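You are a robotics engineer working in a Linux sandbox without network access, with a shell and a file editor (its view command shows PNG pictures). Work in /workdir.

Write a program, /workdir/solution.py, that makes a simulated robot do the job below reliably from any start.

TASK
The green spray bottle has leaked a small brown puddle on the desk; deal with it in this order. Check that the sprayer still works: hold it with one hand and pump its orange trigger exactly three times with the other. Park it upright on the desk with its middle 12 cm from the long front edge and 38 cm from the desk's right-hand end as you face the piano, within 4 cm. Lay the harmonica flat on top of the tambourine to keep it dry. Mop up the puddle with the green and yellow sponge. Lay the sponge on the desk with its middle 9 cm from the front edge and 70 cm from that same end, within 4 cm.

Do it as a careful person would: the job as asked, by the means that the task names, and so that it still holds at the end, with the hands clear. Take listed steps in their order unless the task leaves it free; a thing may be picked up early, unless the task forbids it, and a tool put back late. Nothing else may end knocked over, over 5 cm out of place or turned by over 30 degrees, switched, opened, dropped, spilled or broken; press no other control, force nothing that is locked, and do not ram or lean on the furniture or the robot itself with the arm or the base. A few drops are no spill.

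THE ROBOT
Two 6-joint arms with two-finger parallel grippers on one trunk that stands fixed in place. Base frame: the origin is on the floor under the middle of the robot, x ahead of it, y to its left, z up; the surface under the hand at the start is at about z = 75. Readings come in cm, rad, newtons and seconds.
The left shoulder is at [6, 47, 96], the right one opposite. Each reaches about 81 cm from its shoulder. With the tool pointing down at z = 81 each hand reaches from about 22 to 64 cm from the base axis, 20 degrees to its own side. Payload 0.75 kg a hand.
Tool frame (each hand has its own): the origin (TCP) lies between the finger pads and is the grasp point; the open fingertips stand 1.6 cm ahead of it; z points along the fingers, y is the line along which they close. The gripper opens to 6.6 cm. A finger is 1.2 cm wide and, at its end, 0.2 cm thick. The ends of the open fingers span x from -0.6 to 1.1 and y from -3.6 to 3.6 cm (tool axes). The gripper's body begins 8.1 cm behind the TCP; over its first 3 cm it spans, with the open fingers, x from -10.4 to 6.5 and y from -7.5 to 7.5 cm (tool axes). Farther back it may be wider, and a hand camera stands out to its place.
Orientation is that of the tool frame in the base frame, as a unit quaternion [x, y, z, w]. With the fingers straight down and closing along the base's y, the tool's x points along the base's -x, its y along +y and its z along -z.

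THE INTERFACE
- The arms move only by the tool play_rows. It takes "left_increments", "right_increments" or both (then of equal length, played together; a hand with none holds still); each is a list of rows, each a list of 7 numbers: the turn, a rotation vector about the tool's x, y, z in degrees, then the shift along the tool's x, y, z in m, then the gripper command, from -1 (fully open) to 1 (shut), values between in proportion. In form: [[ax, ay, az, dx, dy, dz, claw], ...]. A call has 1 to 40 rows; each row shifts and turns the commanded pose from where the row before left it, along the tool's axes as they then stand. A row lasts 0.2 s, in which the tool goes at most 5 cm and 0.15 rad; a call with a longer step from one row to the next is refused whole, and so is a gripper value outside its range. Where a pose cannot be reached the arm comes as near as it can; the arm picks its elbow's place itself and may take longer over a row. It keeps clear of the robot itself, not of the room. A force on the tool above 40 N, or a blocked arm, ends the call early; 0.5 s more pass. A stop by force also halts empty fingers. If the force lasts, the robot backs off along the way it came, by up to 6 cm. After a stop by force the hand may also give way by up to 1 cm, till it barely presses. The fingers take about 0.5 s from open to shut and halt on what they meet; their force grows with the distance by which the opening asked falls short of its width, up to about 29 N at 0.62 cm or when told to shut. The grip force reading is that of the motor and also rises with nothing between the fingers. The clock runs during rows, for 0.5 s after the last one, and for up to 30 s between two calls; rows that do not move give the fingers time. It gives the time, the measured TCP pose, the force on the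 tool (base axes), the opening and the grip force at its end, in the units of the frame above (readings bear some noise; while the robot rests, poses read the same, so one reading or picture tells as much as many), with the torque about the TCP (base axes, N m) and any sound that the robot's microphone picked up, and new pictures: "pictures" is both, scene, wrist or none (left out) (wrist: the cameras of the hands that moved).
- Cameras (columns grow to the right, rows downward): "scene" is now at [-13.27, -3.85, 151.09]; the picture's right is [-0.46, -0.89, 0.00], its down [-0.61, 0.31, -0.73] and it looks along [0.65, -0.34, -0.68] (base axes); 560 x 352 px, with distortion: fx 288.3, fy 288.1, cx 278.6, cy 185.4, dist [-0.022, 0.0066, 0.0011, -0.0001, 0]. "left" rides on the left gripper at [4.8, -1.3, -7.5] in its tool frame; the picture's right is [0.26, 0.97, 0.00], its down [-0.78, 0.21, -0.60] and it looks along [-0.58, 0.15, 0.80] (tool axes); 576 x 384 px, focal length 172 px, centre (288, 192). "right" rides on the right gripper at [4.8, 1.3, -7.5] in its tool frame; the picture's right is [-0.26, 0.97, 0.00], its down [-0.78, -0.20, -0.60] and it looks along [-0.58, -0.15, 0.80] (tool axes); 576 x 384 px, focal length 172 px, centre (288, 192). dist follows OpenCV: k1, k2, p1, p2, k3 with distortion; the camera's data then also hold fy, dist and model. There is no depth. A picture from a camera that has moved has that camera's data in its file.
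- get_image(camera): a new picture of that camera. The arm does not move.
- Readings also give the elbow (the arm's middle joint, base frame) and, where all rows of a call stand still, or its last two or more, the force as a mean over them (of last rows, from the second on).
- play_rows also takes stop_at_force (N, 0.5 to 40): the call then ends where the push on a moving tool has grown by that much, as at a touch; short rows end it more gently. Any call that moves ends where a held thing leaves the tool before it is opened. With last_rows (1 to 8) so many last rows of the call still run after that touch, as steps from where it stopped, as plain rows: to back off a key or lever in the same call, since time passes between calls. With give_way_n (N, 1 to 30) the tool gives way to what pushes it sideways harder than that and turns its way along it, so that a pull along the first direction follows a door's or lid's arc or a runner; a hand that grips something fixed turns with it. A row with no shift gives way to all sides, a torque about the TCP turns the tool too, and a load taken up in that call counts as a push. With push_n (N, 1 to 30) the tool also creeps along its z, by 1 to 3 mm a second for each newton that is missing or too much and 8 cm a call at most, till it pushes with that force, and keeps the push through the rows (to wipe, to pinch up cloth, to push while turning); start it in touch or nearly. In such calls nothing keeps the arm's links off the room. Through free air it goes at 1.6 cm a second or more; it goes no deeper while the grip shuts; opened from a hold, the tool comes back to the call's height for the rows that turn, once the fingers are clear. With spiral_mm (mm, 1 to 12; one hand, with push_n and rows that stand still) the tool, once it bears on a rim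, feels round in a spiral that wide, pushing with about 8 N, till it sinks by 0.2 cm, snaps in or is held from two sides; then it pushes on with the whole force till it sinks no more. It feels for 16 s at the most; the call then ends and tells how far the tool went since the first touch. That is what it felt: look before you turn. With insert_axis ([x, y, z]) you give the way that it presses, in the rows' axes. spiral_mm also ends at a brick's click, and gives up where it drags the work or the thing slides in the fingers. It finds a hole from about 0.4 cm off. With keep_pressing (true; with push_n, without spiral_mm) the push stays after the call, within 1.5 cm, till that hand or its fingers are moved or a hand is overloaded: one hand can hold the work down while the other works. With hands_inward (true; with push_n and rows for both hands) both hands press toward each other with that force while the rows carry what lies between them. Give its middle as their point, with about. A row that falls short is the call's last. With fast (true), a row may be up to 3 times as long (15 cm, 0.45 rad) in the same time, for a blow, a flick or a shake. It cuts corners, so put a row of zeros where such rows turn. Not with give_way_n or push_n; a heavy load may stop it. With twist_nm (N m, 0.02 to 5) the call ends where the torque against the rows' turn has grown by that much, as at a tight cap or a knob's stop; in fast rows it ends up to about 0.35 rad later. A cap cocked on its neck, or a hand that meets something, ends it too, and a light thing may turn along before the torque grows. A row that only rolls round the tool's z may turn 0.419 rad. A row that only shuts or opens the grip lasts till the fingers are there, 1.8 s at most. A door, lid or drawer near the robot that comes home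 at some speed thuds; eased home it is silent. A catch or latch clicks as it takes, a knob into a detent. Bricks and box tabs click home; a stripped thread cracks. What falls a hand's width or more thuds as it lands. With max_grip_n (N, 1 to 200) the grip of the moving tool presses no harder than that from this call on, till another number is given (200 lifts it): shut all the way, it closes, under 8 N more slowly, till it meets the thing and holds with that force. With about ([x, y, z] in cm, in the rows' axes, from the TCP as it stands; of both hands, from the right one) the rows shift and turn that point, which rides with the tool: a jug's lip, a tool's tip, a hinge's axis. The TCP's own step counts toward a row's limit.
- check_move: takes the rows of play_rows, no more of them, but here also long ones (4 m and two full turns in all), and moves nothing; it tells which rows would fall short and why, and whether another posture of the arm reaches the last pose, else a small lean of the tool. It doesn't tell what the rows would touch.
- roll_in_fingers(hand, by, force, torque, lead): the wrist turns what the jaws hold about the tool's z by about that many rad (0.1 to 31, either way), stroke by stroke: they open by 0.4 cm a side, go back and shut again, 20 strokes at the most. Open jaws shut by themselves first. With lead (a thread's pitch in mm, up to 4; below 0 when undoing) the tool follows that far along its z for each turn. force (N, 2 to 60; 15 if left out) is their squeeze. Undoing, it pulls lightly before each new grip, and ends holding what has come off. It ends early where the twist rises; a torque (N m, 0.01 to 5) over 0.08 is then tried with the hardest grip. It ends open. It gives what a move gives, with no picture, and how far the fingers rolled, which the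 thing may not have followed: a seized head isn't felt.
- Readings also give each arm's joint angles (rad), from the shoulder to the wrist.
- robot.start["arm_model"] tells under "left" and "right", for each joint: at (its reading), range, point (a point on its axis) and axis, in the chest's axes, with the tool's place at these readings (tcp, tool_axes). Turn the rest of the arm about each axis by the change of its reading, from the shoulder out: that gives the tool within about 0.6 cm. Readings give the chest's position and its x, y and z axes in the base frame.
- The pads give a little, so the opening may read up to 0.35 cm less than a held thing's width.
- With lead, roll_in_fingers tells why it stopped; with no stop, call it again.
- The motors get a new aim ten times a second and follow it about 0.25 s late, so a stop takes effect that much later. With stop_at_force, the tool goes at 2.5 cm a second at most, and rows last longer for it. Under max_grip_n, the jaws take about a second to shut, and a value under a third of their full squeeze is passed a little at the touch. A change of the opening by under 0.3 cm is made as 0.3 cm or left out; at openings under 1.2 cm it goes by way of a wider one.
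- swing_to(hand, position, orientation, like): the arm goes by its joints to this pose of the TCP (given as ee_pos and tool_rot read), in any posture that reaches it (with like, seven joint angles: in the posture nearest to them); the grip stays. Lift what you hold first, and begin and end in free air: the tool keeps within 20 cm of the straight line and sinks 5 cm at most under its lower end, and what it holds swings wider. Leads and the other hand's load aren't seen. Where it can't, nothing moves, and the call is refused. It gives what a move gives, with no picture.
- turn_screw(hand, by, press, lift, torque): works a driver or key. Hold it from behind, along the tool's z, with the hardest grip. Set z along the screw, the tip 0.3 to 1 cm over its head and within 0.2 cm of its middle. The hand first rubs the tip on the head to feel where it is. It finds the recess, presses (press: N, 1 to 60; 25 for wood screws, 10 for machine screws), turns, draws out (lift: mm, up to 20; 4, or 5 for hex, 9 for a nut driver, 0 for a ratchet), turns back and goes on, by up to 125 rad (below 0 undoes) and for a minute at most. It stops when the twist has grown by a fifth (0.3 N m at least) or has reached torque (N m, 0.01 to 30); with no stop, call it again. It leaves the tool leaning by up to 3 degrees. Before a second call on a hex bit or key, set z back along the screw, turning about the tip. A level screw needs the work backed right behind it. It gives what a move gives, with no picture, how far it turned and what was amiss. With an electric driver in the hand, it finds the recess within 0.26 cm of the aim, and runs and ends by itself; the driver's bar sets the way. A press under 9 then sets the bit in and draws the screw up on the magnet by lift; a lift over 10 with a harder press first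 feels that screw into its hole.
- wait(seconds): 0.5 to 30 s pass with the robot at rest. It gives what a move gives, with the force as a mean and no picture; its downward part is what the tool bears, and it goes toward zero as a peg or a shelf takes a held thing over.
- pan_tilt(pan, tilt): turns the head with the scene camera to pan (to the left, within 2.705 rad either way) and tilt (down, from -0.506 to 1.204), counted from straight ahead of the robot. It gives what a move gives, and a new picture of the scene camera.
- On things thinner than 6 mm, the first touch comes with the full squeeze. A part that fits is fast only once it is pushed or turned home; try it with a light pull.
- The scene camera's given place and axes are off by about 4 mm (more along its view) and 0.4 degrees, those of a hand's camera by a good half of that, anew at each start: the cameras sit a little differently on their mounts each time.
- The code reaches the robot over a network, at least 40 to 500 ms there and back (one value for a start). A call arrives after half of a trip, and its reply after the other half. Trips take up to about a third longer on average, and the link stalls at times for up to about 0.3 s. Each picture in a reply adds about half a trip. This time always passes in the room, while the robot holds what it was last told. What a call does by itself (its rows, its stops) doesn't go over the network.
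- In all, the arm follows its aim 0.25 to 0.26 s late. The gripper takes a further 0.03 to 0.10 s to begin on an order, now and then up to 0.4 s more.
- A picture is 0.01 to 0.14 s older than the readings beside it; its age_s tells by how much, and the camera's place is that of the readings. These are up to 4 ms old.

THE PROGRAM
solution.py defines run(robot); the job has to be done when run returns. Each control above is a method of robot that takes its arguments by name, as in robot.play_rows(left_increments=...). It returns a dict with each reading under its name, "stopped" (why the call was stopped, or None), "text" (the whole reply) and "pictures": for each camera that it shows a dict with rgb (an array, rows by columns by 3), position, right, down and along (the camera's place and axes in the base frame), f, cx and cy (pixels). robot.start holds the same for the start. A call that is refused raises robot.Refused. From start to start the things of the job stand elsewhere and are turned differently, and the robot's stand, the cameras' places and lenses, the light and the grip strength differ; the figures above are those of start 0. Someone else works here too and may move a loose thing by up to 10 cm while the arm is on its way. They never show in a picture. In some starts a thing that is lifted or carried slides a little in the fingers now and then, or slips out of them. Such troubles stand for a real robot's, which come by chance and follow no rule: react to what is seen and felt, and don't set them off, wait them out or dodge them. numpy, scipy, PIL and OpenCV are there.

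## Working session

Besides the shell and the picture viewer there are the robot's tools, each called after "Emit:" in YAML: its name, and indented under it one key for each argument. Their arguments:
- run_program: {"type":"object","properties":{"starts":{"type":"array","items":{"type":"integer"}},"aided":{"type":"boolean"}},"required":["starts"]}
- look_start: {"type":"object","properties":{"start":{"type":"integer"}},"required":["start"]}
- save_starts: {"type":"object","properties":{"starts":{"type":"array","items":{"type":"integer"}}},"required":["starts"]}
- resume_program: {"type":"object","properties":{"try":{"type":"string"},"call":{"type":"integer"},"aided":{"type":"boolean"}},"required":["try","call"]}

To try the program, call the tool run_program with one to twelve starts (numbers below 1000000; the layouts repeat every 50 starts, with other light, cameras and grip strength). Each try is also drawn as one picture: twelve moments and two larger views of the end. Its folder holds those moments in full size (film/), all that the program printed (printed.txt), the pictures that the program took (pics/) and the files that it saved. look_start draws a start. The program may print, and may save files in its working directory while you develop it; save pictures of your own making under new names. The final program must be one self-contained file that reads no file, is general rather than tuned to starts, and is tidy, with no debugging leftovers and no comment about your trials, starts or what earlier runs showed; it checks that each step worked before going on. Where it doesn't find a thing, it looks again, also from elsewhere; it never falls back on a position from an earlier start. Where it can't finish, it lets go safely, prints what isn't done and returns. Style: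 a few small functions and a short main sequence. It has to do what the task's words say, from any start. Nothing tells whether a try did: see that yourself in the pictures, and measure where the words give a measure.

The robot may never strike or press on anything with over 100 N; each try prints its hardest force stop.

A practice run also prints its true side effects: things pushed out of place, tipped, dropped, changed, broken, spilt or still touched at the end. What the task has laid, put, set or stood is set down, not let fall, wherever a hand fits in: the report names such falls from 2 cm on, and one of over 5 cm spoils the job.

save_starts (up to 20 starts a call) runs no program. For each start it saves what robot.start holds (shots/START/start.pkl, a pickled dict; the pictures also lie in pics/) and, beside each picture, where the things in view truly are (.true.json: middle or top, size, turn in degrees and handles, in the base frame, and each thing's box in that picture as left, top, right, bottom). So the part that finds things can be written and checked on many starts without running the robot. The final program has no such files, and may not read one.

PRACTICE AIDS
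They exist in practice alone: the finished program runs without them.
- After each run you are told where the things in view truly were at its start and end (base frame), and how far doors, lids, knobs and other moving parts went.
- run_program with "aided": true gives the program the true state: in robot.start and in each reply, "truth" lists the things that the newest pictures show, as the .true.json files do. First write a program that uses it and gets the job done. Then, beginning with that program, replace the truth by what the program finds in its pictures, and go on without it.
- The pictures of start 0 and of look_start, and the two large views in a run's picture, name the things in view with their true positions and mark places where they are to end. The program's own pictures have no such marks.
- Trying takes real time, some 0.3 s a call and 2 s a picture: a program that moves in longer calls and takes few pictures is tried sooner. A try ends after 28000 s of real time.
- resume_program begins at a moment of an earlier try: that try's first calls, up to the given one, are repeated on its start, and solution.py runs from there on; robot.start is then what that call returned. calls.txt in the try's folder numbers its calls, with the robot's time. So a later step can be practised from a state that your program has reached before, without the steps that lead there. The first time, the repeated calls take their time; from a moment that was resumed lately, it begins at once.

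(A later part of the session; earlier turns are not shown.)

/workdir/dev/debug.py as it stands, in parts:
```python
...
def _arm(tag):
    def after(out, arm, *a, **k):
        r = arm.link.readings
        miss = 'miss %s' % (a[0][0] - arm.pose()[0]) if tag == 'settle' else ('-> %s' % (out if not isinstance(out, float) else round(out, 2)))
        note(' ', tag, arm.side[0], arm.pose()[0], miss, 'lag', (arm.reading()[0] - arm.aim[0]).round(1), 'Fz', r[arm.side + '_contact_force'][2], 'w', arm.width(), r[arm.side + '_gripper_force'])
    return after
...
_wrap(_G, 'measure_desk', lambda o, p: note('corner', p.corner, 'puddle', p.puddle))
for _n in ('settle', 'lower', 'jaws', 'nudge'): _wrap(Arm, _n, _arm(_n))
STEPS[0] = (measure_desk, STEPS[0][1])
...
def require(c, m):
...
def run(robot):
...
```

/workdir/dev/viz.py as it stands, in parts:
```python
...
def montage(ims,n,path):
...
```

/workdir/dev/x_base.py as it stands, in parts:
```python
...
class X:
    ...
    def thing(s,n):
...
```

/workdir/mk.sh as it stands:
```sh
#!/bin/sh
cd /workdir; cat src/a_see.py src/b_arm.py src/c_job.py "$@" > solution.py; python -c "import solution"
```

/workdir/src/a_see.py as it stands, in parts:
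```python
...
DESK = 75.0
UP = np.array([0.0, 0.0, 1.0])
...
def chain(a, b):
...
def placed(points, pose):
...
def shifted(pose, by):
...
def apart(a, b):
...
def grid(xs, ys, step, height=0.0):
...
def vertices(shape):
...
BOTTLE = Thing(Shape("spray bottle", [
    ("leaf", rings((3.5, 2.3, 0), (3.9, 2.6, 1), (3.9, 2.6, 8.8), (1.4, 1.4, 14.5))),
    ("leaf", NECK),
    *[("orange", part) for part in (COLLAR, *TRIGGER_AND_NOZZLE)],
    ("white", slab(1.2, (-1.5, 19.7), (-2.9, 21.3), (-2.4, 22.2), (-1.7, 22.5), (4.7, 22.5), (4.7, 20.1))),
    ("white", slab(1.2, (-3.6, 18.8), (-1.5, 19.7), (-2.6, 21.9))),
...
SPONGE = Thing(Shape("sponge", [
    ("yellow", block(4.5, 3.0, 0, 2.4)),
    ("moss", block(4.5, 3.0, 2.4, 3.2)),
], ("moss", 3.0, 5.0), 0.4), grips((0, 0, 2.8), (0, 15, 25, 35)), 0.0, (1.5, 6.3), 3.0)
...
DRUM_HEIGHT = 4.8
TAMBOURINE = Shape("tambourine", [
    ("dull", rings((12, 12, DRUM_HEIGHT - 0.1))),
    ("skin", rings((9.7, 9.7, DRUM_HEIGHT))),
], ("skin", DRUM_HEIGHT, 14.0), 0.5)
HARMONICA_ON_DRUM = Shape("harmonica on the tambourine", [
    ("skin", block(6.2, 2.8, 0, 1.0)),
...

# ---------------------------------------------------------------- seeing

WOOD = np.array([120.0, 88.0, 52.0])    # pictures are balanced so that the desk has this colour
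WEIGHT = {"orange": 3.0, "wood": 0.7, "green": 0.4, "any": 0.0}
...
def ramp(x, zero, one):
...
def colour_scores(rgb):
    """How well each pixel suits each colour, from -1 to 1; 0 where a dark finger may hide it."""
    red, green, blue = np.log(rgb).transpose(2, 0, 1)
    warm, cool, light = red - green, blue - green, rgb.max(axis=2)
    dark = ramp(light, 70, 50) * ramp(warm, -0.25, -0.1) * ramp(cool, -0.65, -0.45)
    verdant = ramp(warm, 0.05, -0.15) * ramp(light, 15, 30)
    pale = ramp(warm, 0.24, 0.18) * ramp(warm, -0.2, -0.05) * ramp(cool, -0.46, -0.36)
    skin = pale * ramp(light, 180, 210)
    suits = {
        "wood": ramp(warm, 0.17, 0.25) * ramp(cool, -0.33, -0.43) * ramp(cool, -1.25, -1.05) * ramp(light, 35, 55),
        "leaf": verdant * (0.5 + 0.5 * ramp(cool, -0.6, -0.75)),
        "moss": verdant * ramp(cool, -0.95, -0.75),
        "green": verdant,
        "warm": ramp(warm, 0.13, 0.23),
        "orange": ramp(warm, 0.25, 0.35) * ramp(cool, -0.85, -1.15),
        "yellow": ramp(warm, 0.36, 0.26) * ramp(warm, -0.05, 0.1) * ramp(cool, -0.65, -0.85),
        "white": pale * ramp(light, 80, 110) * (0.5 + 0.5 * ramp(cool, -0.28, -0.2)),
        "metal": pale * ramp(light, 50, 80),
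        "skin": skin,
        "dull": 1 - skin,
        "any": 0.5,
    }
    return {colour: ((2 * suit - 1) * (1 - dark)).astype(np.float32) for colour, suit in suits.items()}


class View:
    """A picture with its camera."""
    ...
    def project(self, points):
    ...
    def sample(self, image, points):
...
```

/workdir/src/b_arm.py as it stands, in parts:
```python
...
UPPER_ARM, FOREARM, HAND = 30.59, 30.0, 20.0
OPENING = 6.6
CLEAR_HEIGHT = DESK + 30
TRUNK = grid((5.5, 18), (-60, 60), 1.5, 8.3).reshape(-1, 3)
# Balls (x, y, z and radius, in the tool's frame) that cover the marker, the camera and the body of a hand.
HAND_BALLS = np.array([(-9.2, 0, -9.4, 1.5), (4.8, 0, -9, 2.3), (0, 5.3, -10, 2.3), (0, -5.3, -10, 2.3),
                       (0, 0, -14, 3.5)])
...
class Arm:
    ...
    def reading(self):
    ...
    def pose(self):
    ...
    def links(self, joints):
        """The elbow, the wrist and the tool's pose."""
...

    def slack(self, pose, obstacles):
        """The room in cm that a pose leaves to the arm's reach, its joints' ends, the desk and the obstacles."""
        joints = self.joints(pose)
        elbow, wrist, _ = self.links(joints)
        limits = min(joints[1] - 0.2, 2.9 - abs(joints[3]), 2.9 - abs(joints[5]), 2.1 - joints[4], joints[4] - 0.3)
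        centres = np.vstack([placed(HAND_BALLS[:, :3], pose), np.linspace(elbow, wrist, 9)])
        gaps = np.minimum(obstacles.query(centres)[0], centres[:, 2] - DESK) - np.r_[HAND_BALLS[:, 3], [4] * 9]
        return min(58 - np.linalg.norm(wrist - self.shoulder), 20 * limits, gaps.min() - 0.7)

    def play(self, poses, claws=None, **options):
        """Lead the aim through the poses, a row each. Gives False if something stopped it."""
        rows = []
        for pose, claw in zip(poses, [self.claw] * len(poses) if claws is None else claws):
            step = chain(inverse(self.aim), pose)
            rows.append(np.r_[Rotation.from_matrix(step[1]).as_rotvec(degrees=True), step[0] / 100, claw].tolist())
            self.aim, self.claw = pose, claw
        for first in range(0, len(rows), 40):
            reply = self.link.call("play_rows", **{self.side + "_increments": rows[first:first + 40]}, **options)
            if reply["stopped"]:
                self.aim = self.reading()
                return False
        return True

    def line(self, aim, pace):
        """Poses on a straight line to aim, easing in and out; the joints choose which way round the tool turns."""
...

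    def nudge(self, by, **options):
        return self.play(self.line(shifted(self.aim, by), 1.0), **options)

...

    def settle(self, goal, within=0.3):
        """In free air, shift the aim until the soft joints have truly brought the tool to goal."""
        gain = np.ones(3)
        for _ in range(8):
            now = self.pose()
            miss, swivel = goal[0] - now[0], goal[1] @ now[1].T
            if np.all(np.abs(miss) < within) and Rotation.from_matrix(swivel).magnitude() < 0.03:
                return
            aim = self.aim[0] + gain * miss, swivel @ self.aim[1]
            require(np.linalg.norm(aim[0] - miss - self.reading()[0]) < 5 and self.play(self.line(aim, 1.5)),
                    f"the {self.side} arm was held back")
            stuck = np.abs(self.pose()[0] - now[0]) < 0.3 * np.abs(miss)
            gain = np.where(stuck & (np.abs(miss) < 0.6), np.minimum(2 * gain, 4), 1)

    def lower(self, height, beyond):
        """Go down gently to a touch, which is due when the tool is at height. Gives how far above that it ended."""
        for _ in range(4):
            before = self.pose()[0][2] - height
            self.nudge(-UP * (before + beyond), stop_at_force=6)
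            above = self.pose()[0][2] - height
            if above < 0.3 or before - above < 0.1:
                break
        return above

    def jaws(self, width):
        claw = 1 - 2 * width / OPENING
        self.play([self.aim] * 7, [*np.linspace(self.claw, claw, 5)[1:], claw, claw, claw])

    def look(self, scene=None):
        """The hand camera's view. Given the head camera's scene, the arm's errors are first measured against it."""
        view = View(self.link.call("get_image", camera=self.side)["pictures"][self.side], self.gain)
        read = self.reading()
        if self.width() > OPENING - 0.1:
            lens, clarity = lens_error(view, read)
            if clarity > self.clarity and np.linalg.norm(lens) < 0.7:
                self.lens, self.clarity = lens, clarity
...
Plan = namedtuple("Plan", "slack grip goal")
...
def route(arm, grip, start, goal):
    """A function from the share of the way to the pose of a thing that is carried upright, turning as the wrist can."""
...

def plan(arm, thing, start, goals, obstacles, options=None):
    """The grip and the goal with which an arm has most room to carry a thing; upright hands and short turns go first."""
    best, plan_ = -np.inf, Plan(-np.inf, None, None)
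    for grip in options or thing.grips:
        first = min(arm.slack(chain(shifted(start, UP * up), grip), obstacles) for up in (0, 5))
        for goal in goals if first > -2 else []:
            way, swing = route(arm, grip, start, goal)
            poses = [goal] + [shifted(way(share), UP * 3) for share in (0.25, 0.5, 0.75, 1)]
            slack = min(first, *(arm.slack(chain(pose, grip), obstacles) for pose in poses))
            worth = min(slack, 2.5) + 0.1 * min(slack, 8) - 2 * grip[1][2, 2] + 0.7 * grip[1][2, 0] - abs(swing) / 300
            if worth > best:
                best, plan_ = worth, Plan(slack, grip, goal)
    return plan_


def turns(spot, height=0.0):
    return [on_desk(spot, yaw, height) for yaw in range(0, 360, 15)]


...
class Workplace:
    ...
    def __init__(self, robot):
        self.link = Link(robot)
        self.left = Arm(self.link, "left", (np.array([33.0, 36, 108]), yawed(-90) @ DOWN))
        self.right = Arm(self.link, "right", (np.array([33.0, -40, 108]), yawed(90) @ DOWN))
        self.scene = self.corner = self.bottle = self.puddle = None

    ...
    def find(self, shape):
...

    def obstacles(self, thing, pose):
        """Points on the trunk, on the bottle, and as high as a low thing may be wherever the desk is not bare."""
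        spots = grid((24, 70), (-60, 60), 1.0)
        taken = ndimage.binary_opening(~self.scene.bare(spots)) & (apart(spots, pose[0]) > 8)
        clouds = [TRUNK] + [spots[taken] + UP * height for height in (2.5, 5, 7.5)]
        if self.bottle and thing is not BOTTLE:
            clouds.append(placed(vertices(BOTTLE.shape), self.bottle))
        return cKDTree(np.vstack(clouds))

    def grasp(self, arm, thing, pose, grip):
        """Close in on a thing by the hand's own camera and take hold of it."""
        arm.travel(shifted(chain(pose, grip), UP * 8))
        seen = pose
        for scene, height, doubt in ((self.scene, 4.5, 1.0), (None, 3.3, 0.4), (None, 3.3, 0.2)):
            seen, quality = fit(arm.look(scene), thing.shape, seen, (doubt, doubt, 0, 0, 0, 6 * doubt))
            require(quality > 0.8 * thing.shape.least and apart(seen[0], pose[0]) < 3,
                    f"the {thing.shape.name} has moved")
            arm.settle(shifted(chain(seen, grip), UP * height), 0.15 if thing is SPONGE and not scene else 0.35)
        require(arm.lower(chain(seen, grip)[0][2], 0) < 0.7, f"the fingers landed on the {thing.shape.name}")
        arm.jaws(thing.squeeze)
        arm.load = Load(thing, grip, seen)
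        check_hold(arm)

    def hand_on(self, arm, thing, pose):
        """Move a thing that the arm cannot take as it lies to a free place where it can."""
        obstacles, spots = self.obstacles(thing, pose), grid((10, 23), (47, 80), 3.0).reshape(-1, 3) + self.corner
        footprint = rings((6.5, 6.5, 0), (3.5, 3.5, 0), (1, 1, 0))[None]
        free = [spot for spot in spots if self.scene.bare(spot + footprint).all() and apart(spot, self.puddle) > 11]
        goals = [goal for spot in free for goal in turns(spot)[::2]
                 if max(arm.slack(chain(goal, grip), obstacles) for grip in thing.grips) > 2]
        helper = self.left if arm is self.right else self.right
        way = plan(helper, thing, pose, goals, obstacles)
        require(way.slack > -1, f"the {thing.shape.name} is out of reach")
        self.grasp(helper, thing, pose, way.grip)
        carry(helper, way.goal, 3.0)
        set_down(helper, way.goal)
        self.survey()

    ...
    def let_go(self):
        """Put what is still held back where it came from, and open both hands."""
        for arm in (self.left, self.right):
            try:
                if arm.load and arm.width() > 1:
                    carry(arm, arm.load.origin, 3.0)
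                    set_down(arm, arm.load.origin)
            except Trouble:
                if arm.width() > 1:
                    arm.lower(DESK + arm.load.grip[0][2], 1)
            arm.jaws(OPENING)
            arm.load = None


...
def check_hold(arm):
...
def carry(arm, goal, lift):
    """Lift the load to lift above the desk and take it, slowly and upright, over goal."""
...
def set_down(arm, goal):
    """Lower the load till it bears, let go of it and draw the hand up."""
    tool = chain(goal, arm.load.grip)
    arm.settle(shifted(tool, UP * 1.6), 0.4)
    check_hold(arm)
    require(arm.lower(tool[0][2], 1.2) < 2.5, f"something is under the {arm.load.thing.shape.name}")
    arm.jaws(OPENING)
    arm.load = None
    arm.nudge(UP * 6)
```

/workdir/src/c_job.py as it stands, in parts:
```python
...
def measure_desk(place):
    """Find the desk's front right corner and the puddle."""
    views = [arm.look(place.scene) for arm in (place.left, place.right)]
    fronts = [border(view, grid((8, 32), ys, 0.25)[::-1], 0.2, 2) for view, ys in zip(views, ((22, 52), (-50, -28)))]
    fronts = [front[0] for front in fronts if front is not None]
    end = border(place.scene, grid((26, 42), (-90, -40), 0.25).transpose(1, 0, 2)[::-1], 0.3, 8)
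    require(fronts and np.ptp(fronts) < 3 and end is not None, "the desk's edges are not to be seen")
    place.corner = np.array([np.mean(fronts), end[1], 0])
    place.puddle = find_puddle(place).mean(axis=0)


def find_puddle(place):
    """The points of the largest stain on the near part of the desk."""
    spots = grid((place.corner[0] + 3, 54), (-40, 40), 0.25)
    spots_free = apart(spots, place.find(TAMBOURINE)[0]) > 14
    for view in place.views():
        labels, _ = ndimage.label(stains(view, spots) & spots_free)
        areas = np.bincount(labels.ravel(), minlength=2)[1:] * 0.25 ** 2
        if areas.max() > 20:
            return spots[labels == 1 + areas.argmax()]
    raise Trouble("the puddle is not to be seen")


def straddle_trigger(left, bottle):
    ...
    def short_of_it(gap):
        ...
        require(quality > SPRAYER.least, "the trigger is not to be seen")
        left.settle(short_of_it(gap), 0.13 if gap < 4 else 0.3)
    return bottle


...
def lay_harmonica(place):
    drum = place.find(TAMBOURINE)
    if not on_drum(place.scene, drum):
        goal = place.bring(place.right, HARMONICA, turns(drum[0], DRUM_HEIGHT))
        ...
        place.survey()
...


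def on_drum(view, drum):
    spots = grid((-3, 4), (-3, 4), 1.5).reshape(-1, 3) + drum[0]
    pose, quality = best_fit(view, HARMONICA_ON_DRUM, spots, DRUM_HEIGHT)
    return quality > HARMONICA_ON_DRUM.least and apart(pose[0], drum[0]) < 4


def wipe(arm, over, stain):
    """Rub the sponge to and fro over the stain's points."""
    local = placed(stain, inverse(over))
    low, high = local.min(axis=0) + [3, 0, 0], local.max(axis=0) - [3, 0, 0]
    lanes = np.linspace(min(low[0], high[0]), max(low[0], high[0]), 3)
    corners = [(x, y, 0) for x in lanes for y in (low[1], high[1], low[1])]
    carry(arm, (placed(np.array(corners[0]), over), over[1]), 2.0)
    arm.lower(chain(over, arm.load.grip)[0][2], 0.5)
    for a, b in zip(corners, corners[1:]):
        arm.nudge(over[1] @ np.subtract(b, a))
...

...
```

```bash
cd /workdir; cat > dev/show.py <<'EOF'
import sys,pickle,glob; sys.path[:0]=['dev','src']
import numpy as np, cv2
from viz import montage
import a_see as S
def load(run):
    r,_,s=run.partition(':'); d=glob.glob(f'runs/{int(r):03d}_start{s or "*"}')[0]; return pickle.load(open(d+'/log.pkl','rb'))
def shapes(): return {v.name:v for v in [getattr(v,'shape',None) if isinstance(v,S.Thing) else v for v in vars(S).values()] if isinstance(v,S.Shape)}
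def draw(im,view,shape,pose,col=(255,0,255),z=1,o=(0,0)):
    for c,p in shape.parts:
        if c in('wood',): continue
        h=cv2.convexHull((((view.project(pose[0]+p@pose[1].T)-o+.5)*z-.5)*16).astype(np.int32)); cv2.polylines(im,[h],True,col,1,cv2.LINE_AA,4)
if __name__=='__main__':
    ims=[]
    for a in sys.argv[1:]:
        if a[0]=='r': st,log,fits=load(a[1:])[:3]; continue
        k=int(a.rstrip('zn'))-1
        for cam,p in log[k][2]['pictures'].items():
            z,o=(1,np.zeros(2))
            fs=[f for f in fits if f[0]==k and 'n' not in a]
            if 'z' in a: z,o=(2,np.array([150,50.])) if cam!='scene' else (2.5,np.array([150,90.]))
            im=cv2.warpAffine(p['rgb'],np.column_stack([np.eye(2)*z,(-o+.5)*z-.5]),(560,360),flags=cv2.INTER_CUBIC)
            for f in fs:
                v=S.View(p,f[4]); v.origin,v.axes=f[2],f[3]; draw(im,v,shapes()[f[1]],f[5][0],z=z,o=o)
            cv2.putText(im,a,(3,14),0,0.5,(255,255,0)); ims.append(im)
    montage(ims,2 if len(ims)==4 else min(3,len(ims)),'tmp/a.png')
EOF
python dev/show.py r7 39z 74 79; python - <<'EOF'
import pickle
st,log,_=pickle.load(open('/workdir/runs/007_start0/log.pkl','rb'))
for k in (64,65,76,78,80,81,83):
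    r=log[k-1][2]; print(k,r['right_ee_pos'],r['right_contact_force'],r['right_elbow'],len(log[k-1][1].get('right_increments',[])))
print([l for l in log[79][2]['text'].split('\n') if 'stop' in l or 'force' in l])
import cv2; a=cv2.imread('/workdir/tmp/a.png'); f=cv2.imread('/workdir/runs/007_start0/film.png')[600:]; cv2.imwrite('/workdir/tmp/a.png',cv2.vconcat([a,cv2.copyMakeBorder(f,0,0,0,a.shape[1]-f.shape[1],0)]))
EOF
```

```text
64 [34.69, -31.35, 97.79] [1.7, 1.0, -3.4] [9.5, -44.99, 126.3] 1
65 [34.78, -31.29, 96.07] [-3.4, -3.6, -4.3] [9.89, -44.8, 126.3] 4
76 [47.09, -6.95, 81.44] [5.8, 4.9, 5.0] [26.09, -31.49, 113.12] 1
78 [46.97, -7.25, 80.25] [-7.7, -4.6, 3.2] [26.41, -31.31, 112.49] 1
80 [47.01, -7.32, 79.3] [2.6, 2.9, -3.2] [26.7, -31.21, 112.09] 4
81 [47.07, -7.21, 79.2] [-9.7, -6.8, -1.8] [26.7, -31.1, 112.02] 3
83 [47.1, -7.19, 79.25] [-3.8, -2.0, -0.5] [26.7, -31.1, 112.02] 7
['left_contact_force: [-0.1, 0.9, -0.9]', 'left_gripper_force: 0.2', 'right_contact_force: [2.6, 2.9, -3.2]', 'right_gripper_force: 0.0', "stopped in row 2 (right hand): the force on the tool changed by as much as was asked; the commanded pose now lies on the row's line, as far along as the tool got"]
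```

View /workdir/tmp/a.png

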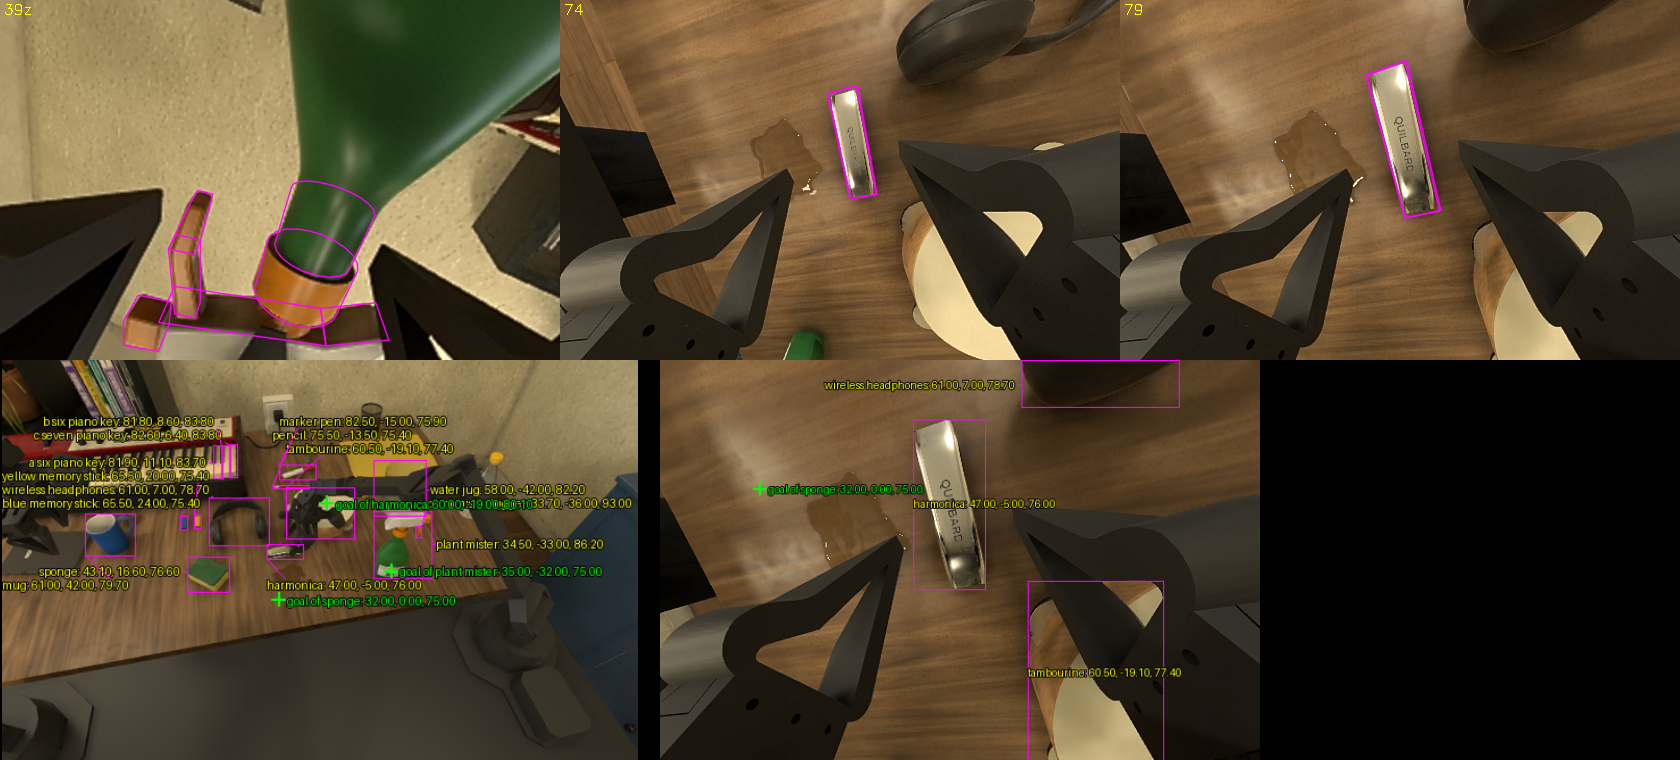

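```bash
cd /workdir; python - <<'EOF'
s=open('src/b_arm.py').read()
a=s.index('    def settle('); b=s.index('    def jaws(')
s=s[:a]+'''    def settle(self, goal, within=0.3):
        """In free air, shift the aim till the soft joints have brought the tool this near to goal along its axes."""
        gain = np.ones(3)
        for _ in range(9):
            now = self.pose()
            miss, swivel = now[1].T @ (goal[0] - now[0]), goal[1] @ now[1].T
            if np.all(np.abs(miss) < within) and Rotation.from_matrix(swivel).magnitude() < 0.035:
                return
            miss *= np.abs(miss) > 0.7 * np.array(within)
            aim = self.aim[0] + now[1] @ (gain * miss), swivel @ self.aim[1]
            require(np.linalg.norm(self.aim[0] - self.reading()[0]) < 4.5 and self.play(self.line(aim, 1.5)),
                    f"the {self.side} arm was held back")
            stuck = np.abs(now[1].T @ (self.pose()[0] - now[0])) < 0.3 * np.abs(miss)
            gain = np.where(stuck & (np.abs(miss) < 0.6), np.minimum(1.6 * gain, 2.5), 1)

    def lower(self, target):
        """Step down to target, or till something holds the tool up; gives how far above target it ended."""
        moving = False
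        for _ in range(20):
            miss, height = target - self.pose()[0], self.reading()[0][2]
            if miss[2] > -0.15:
                break
            step = np.clip(miss * [0.6, 0.6, 1], -0.8, 0.8)
            free = self.nudge(step)
            followed = self.reading()[0][2] - height < 0.3 * step[2]
            if not free or not followed and self.reading()[0][2] - self.aim[0][2] > (1.0 if moving else 2.2):
                break
            moving = moving or followed
        return self.pose()[0][2] - target[2]

    def relax(self, press=0.0):
        """Put the aim where the joints hold the tool as it is, or by press lower."""
        self.nudge(self.reading()[0] + UP * (SAG - press) - self.aim[0])

'''+s[b:]
s=s.replace("OPENING = 6.6\n","OPENING = 6.6\nSAG = 0.7    # how far the tool hangs below its aim\n")
s=s.replace('''            arm.settle(shifted(chain(seen, grip), UP * height), 0.15 if thing is SPONGE and not scene else 0.35)
        require(arm.lower(chain(seen, grip)[0][2], 0) < 0.7,''','''            arm.settle(shifted(chain(seen, grip), UP * height), (0.5, 0.12 if thing is SPONGE else 0.4, 0.5))
        require(arm.lower(chain(seen, grip)[0]) < 0.7,''')
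s=s.replace("arm.lower(DESK + arm.load.grip[0][2], 1)","arm.lower(arm.pose()[0] - UP * 10)")
s=s.replace('''    tool = chain(goal, arm.load.grip)
    arm.settle(shifted(tool, UP * 1.6), 0.4)
    check_hold(arm)
    require(arm.lower(tool[0][2], 1.2) < 2.5, f"something is under the {arm.load.thing.shape.name}")
''','''    arm.lower(chain(goal, arm.load.grip)[0] - UP * 1.5)
    check_hold(arm)
    arm.relax()
''')
s=s.replace("    def nudge(self, by, **options):\n        return self.play(self.line(shifted(self.aim, by), 1.0), **options)","    def nudge(self, by):\n        return self.play(self.line(shifted(self.aim, by), 1.0))")
s=s.replace("claws=None, **options)","claws=None)").replace("40]}, **options)","40]})")
open('src/b_arm.py','w').write(s)
s=open('src/c_job.py').read()
s=s.replace('''        left.settle(short_of_it(gap), 0.13 if gap < 4 else 0.3)
''','''        left.settle(short_of_it(gap), (0.25, 0.13, 0.3) if 1 < gap < 4 else 0.3)
    left.relax()
''')
a=s.index('def on_drum('); b=s.index('def wipe(')
s=s[:a]+'''def on_drum(view, drum):
    """Whether a long thing lies near the middle of the tambourine's skin."""
    spots = grid((-8, 8), (-8, 8), 0.25, DRUM_HEIGHT + 1) + drum[0] * [1, 1, 0]
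    covered = spots[(view.sample(view.scores["skin"], spots) <= 0) & (apart(spots, drum[0]) < 8)]
    return 15 < len(covered) * 0.25 ** 2 < 70 and apart(covered.mean(axis=0), drum[0]) < 3.5


'''+s[b:]
s=s.replace("lanes = np.linspace(min(low[0], high[0]), max(low[0], high[0]), 3)","lanes = np.linspace(max(low[0], high[0]), min(low[0], high[0]), 3)")
s=s.replace("    arm.lower(chain(over, arm.load.grip)[0][2], 0.5)\n","    arm.lower(arm.pose()[0] - UP * 3.5)\n    arm.relax(1.2)\n")
open('src/c_job.py','w').write(s)
s=open('src/a_see.py').read()
a=s.index('HARMONICA_ON_DRUM ='); b=s.index('\n\n# ---------------------------------------------------------------- seeing')
s=s[:a]+s[b:]
open('src/a_see.py','w').write(s)
s=open('dev/debug.py').read()
s=s.replace("'Fz', r[arm.side + '_contact_force'][2]","'F', np.round(r[arm.side + '_contact_force'])").replace("miss = 'miss","if tag == 'nudge' and sys._getframe(2).f_code.co_name in ('lower', 'relax'): return\n        miss = 'miss").replace("'jaws', 'nudge')","'jaws', 'nudge', 'relax')")
open('dev/debug.py','w').write(s)
EOF
./mk.sh dev/debug.py
```

```text
(no output)
```

Emit:
run_program:
  starts: [0]
  aided: true

```text
start 0: the program ran to its end; ended at 198 s after 96 calls; force stops 1, the hardest at 40 N; side effects: water jug is still touched; picture: runs/008_start0/film.png
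truly, at the start (base frame, cm): plant mister middle [37.6, -18.0, 86.2], turned -168.0 degrees; desk front strip top [36.5, 45.0, 75.0], turned -90.0 degrees; harmonica middle [47.0, -5.0, 76.0], turned -90.0 degrees; tambourine middle [60.5, -19.1, 77.4], turned -90.0 degrees; sponge middle [43.1, 16.6, 76.6]; water jug middle [58.0, -42.0, 82.2], turned 110.0 degrees; wireless headphones middle [61.0, 7.0, 78.7], turned -90.0 degrees
truly, at the end (base frame, cm): plant mister middle [34.1, -33.3, 86.2], turned 75.0 degrees; plant mister trigger middle [33.3, -36.3, 93.0], turned to -0.0 degrees (shut 0.0, open 20.0); desk front strip top [36.5, 45.0, 75.0], turned -90.0 degrees; harmonica middle [59.8, -17.7, 80.9], turned -106.0 degrees; tambourine middle [60.5, -19.1, 77.4], turned -90.0 degrees; sponge middle [43.1, 16.6, 76.6]; pencil middle [75.5, -13.5, 75.4], turned -97.0 degrees; water jug middle [58.0, -42.9, 82.2], turned 113.0 degrees; marker pen middle [82.5, -15.0, 75.9], turned -74.0 degrees; wireless headphones middle [61.0, 7.0, 78.7], turned -90.0 degrees; pen middle [93.5, -21.5, 75.5], turned -22.0 degrees; c seven piano key middle [82.6, 6.4, 83.8], turned to -0.0 degrees (shut 0.0, open 2.0); b six piano key middle [81.8, 8.6, 83.8], turned to -0.0 degrees (shut 0.0, open 2.0); a six piano key middle [81.9, 11.1, 83.7], turned to -0.0 degrees (shut 0.0, open 2.0); dust cloth middle [82.0, -50.1, 75.3], its own corners [[65.5, -33.2, 75.3], [65.3, -65.5, 75.3], [97.6, -66.4, 75.3], [97.8, -34.0, 75.3]], 100% lying open; a sharp six piano key middle [85.4, 9.5, 84.6], turned to -0.0 degrees (shut 0.0, open 2.0)
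truly, parts that move: plant mister trigger turns from 0 (shut) to 20 (open) degrees: -0 at the start, -0 to 20 on the way, -0 at the end; c seven piano key turns from 0 (shut) to 2 (open) degrees: -0 at the start, -0 to -0 on the way, -0 at the end; b six piano key turns from 0 (shut) to 2 (open) degrees: -0 at the start, -0 to -0 on the way, -0 at the end; a six piano key turns from 0 (shut) to 2 (open) degrees: -0 at the start, -0 to -0 on the way, -0 at the end; g six piano key turns from 0 (shut) to 2 (open) degrees: -0 at the start, -0 to -0 on the way, -0 at the end; a sharp six piano key turns from 0 (shut) to 2 (open) degrees: -0 at the start, -0 to -0 on the way, -0 at the end
[90 188s] TROUBLE the tambourine has moved
lay_harmonica: the tambourine has moved
[94 194s] TROUBLE the right arm was held back
[95 195s] STOPPED stopped in row 1 (right hand): the force on the tool passed its limit at 40 N (the readings are from after the stop); the commanded pose is now the me
Not done: lay the harmonica on the tambourine; mop up the puddle; lay the sponge down
```

```bash
cd /workdir; sed -n '/^\[7[0-9] /,$p' runs/008_start0/notes.txt | cut -c1-185; cat > dev/film.py <<'EOF'
import sys,cv2,glob
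r,_,s=sys.argv[1].partition(':'); d=glob.glob(f'runs/{int(r):03d}_start{s or "*"}')[0]
a=cv2.imread('tmp/a.png'); f=cv2.imread(d+'/film.png')[600:]; w=max(a.shape[1],f.shape[1])
cv2.imwrite('tmp/a.png',cv2.vconcat([cv2.copyMakeBorder(i,0,0,0,w-i.shape[1],0) for i in (a,f)]))
EOF
python dev/show.py r8 90; python dev/film.py 8
```

```text
[70 143s]   nudge r [ 34.53 -30.12 101.5 ] -> True lag [-0.  -0.  -0.9] F [ -1.   1. -10.] w 6.58 0.10
[71 144s]   nudge r [ 34.63 -30.05 107.6 ] -> True lag [ 0.1  0.  -0.8] F [ -2.  -1. -10.] w 6.58 0.00
[73 148s] fit 73 spray bottle [ 33.8 -31.1  75. ] [-102.    0.    0.] q 0.53
[73 148s] fit 73 spray bottle [ 33.8 -31.1  75. ] [-102.    0.    0.] q 0.53
[74 154s] fit 74 spray bottle [ 33.82 -31.11  75.  ] [-101.    0.    0.] q 0.53
[74 154s] fit 74 tambourine [ 59.44 -17.67  75.  ] [-0.  0.  0.] q 0.95
[74 154s] fit 74 harmonica [46.54 -3.78 75.  ] [-90.   0.   0.] q 0.88
[74 154s] plan right harmonica slack 3.29 grip [2.  0.  2.1] z [-0.42  0.   -0.91] camhigh 0.42 goal [ 59.44 -17.67  79.8 ] [-105.    0.    0.]
[77 172s] reg [0.33 0.26 0.36] [-0.03 -0.66  0.49] 0.86
[77 172s] fit 77 harmonica [46.82 -3.64 75.  ] [-90.   0.   0.] q 0.82
[78 174s]   settle r [47.13 -5.46 81.69] miss [-0.31 -0.18 -0.09] lag [0.2 0.1 0.7] F [4. 2. 6.] w 6.58 0.00
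[79 174s] fit 79 harmonica [46.88 -3.84 75.  ] [-89.   0.   0.] q 0.77
[80 176s]   settle r [46.93 -5.77 80.17] miss [-0.01 -0.07  0.23] lag [-0.   0.1  0.5] F [-7. -5.  4.] w 6.58 0.00
[81 176s] fit 81 harmonica [46.86 -3.91 75.  ] [-89.   0.   0.] q 0.74
[81 176s]   settle r [46.93 -5.77 80.17] miss [-0.03 -0.14  0.23] lag [-0.   0.1  0.5] F [-7. -5.  4.] w 6.58 0.00
[85 179s]   lower r [47.02 -5.87 77.24] -> 0.14 lag [0.3 0.2 0.7] F [5. 4. 5.] w 6.58 0.10
[86 181s]   jaws r [46.95 -5.95 76.97] -> None lag [0.2 0.2 0.5] F [-0.  1.  6.] w 2.72 29.10
[88 184s]   settle r [47.19 -5.92 84.15] miss [-0.25 -0.04 -0.05] lag [-0.3 -0.4 -2.3] F [ -2.  -2. -10.] w 2.72 28.50
[89 188s]   settle r [ 58.62 -19.29  84.14] miss [ 0.3  -0.31 -0.04] lag [-0.3  0.3  0. ] F [-24.  -9.  -0.] w 2.72 29.10
[90 188s] fit 90 tambourine [ 59.78 -17.4   75.  ] [-0.  0.  0.] q 0.31
[90 188s] TROUBLE the tambourine has moved
[91 190s]   jaws l [ 33.08  36.06 108.  ] -> None lag [0.1 0.1 0. ] F [ 2. -0.  0.] w 6.59 0.10
[94 194s] TROUBLE the right arm was held back
[95 195s] STOPPED stopped in row 1 (right hand): the force on the tool passed its limit at 40 N (the readings are from after the stop); the commanded pose is now the me
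[95 195s]   lower r [ 59.2  -18.47  81.69] -> 9.96 lag [0. 0. 0.] F [13.  2.  2.] w 2.72 29.10
[96 198s]   jaws r [ 59.19 -18.47  81.68] -> None lag [-0.  0. -0.] F [10.  4.  2.] w 6.59 0.00
```

View /workdir/tmp/a.png

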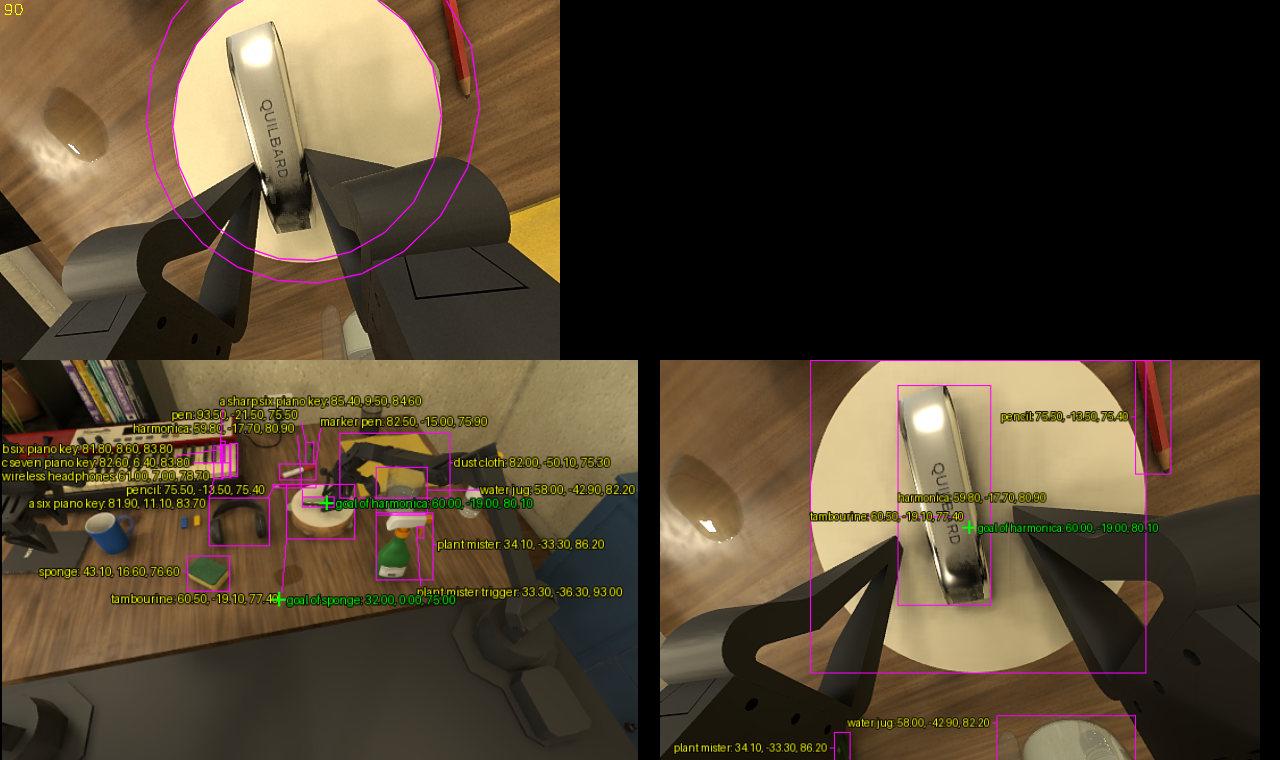

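```bash
cd /workdir; python - <<'EOF'
s=open('src/a_see.py').read()
s=s.replace("    skin = pale * ramp(light, 180, 210)\n","    skin = pale * ramp(light, 90, 130)\n")
open('src/a_see.py','w').write(s)
s=open('src/b_arm.py').read()
a=s.index('    def slack('); b=s.index('    def play(')
s=s[:a]+'''    def slack(self, pose, clouds):
        """For each cloud of obstacles: the room in cm that a pose leaves to it, the desk, the reach and the joints."""
        joints = self.joints(pose)
        elbow, wrist, _ = self.links(joints)
        limits = min(joints[1] - 0.2, 2.9 - abs(joints[3]), 2.9 - abs(joints[5]), 2.1 - joints[4], joints[4] - 0.3)
        centres = np.vstack([placed(HAND_BALLS[:, :3], pose), np.linspace(elbow, wrist, 9)])
        radii = np.r_[HAND_BALLS[:, 3], [4] * 9] + 0.7
        gaps = [np.min(np.minimum(cloud.query(centres)[0], centres[:, 2] - DESK) - radii) for cloud in clouds]
        return np.minimum(gaps, min(58 - np.linalg.norm(wrist - self.shoulder), 20 * limits))

'''+s[b:]
a=s.index('def plan('); b=s.index('def turns(')
s=s[:a]+'''def plan(arm, thing, start, goals, clouds, options=None):
    """The grip and the goal that leave most room; an upright hand, a high camera and a short turn are preferred."""
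    plans = {-np.inf: Plan(-np.inf, None, None)}
    for grip in options or thing.grips:
        taking = [arm.slack(chain(shifted(start, UP * up), grip), clouds) for up in (0, 5)]
        for goal in goals if taking[0][0] > -2 else []:
            way, swing = route(arm, grip, start, goal)
            poses = [shifted(way(share), UP * 3) for share in (0.25, 0.5, 0.75, 1)] + [goal]
            sure, likely = np.transpose(taking + [arm.slack(chain(pose, grip), clouds) for pose in poses])
            room = min(sure.min(), 2) + 0.4 * np.minimum(likely[[0, 3, -1]], 6).sum()
            plans[room - 4 * grip[1][2, 2] + 2 * grip[1][2, 0] - abs(swing) / 200] = Plan(sure.min(), grip, goal)
    return plans[max(plans)]


'''+s[b:]
a=s.index('    def obstacles('); b=s.index('    def grasp(')
s=s[:a]+'''    def obstacles(self, thing, pose):
        """Two clouds of points: the known things, with the unknown ones taken to be low, and taken to be tall."""
        spots = grid((24, 70), (-60, 60), 1.0)
        bare = self.scene.bare(spots) | (apart(spots, pose[0]) < 8) | (apart(spots, self.drum[0]) < 11.5)
        unknown = spots[ndimage.binary_opening(~bare)]
        known = [TRUNK, spots[apart(spots, self.drum[0]) < 10.5] + UP * DRUM_HEIGHT]
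        if self.bottle and thing is not BOTTLE:
            known.append(placed(vertices(BOTTLE.shape), self.bottle))
        return [cKDTree(np.vstack(known + [unknown + UP * z for z in np.arange(2.5, top, 2.5)])) for top in (8, 16)]

'''+s[b:]
s=s.replace("self.scene = self.corner = self.bottle = self.puddle = None","self.scene = self.corner = self.bottle = self.drum = self.puddle = None")
s=s.replace("max(arm.slack(chain(goal, grip), obstacles) for","max(arm.slack(chain(goal, grip), obstacles)[0] for")
s=s.replace("carry(arm, arm.load.origin, 3.0)","carry(arm, arm.load.origin, arm.load.thing.lift)")
s=s.replace("                    set_down(arm, arm.load.origin)\n","                    set_down(arm, arm.load.origin)\n")
open('src/b_arm.py','w').write(s)
s=open('src/c_job.py').read()
s=s.replace("    place.puddle = find_puddle","    place.drum = place.find(TAMBOURINE)\n    place.puddle = find_puddle").replace("apart(spots, place.find(TAMBOURINE)[0]) > 14","apart(spots, place.drum[0]) > 14")
s=s.replace("    drum = place.find(TAMBOURINE)\n","    drum = place.drum = place.find(TAMBOURINE)\n")
s=s.replace('''    covered = spots[(view.sample(view.scores["skin"], spots) <= 0) & (apart(spots, drum[0]) < 8)]
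''','''    spots = spots[apart(spots, drum[0]) < 8]
    light = view.sample(view.rgb[..., 0], spots[None])[0]
    covered = spots[light < 0.85 * np.median(light)]
''')
open('src/c_job.py','w').write(s)
EOF
./mk.sh dev/debug.py
```

```text
(no output)
```

Emit:
run_program:
  starts: [0]
  aided: true

```text
start 0: the program ran to its end; ended at 253 s after 124 calls; force stops 0; side effects: none; picture: runs/009_start0/film.png
truly, at the start (base frame, cm): plant mister middle [37.6, -18.0, 86.2], turned -168.0 degrees; desk front strip top [36.5, 45.0, 75.0], turned -90.0 degrees; harmonica middle [47.0, -5.0, 76.0], turned -90.0 degrees; tambourine middle [60.5, -19.1, 77.4], turned -90.0 degrees; sponge middle [43.1, 16.6, 76.6]; water jug middle [58.0, -42.0, 82.2], turned 110.0 degrees; wireless headphones middle [61.0, 7.0, 78.7], turned -90.0 degrees
truly, at the end (base frame, cm): plant mister middle [34.1, -31.7, 86.2], turned 75.0 degrees; plant mister trigger middle [33.3, -34.7, 93.0], turned to -0.0 degrees (shut 0.0, open 20.0); desk front strip top [36.5, 45.0, 75.0], turned -90.0 degrees; harmonica middle [60.1, -18.9, 80.9], turned -134.0 degrees; tambourine middle [60.5, -19.1, 77.4], turned -90.0 degrees; sponge middle [44.5, 18.0, 78.3]; wireless headphones middle [61.0, 7.0, 78.7], turned -90.0 degrees; yellow memory stick middle [65.5, 20.0, 75.4], turned -90.0 degrees; blue memory stick middle [65.5, 24.0, 75.4], turned -90.0 degrees; mug middle [61.0, 42.0, 79.7], turned -60.0 degrees; water jug middle [58.0, -42.0, 82.2], turned 110.0 degrees; g six piano key middle [82.0, 13.6, 83.7], turned to -0.0 degrees (shut 0.0, open 2.0); f six piano key middle [82.1, 16.1, 83.7], turned to -0.0 degrees (shut 0.0, open 2.0);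 a six piano key middle [81.9, 11.1, 83.7], turned to -0.0 degrees (shut 0.0, open 2.0); e six piano key middle [82.4, 18.0, 83.7], turned to -0.0 degrees (shut 0.0, open 2.0); water bottle middle [52.2, -65.8, 85.6], turned -90.0 degrees
truly, parts that move: plant mister trigger turns from 0 (shut) to 20 (open) degrees: -0 at the start, -0 to 20 on the way, -0 at the end; c seven piano key turns from 0 (shut) to 2 (open) degrees: -0 at the start, -0 to -0 on the way, -0 at the end; b six piano key turns from 0 (shut) to 2 (open) degrees: -0 at the start, -0 to -0 on the way, -0 at the end; a six piano key turns from 0 (shut) to 2 (open) degrees: -0 at the start, -0 to -0 on the way, -0 at the end; g six piano key turns from 0 (shut) to 2 (open) degrees: -0 at the start, -0 to -0 on the way, -0 at the end; a sharp six piano key turns from 0 (shut) to 2 (open) degrees: -0 at the start, -0 to -0 on the way, -0 at the end; f six piano key turns from 0 (shut) to 2 (open) degrees: -0 at the start, -0 to -0 on the way, -0 at the end; e six piano key turns from 0 (shut) to 2 (open) degrees: -0 at the start, -0 to -0 on the way, -0 at the end
[109 238s] TROUBLE the sponge is not held as it should be
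mop_puddle: the sponge is not held as it should be
[112 241s] TROUBLE the sponge is not held as it should be
Not done: mop up the puddle; lay the sponge down
```

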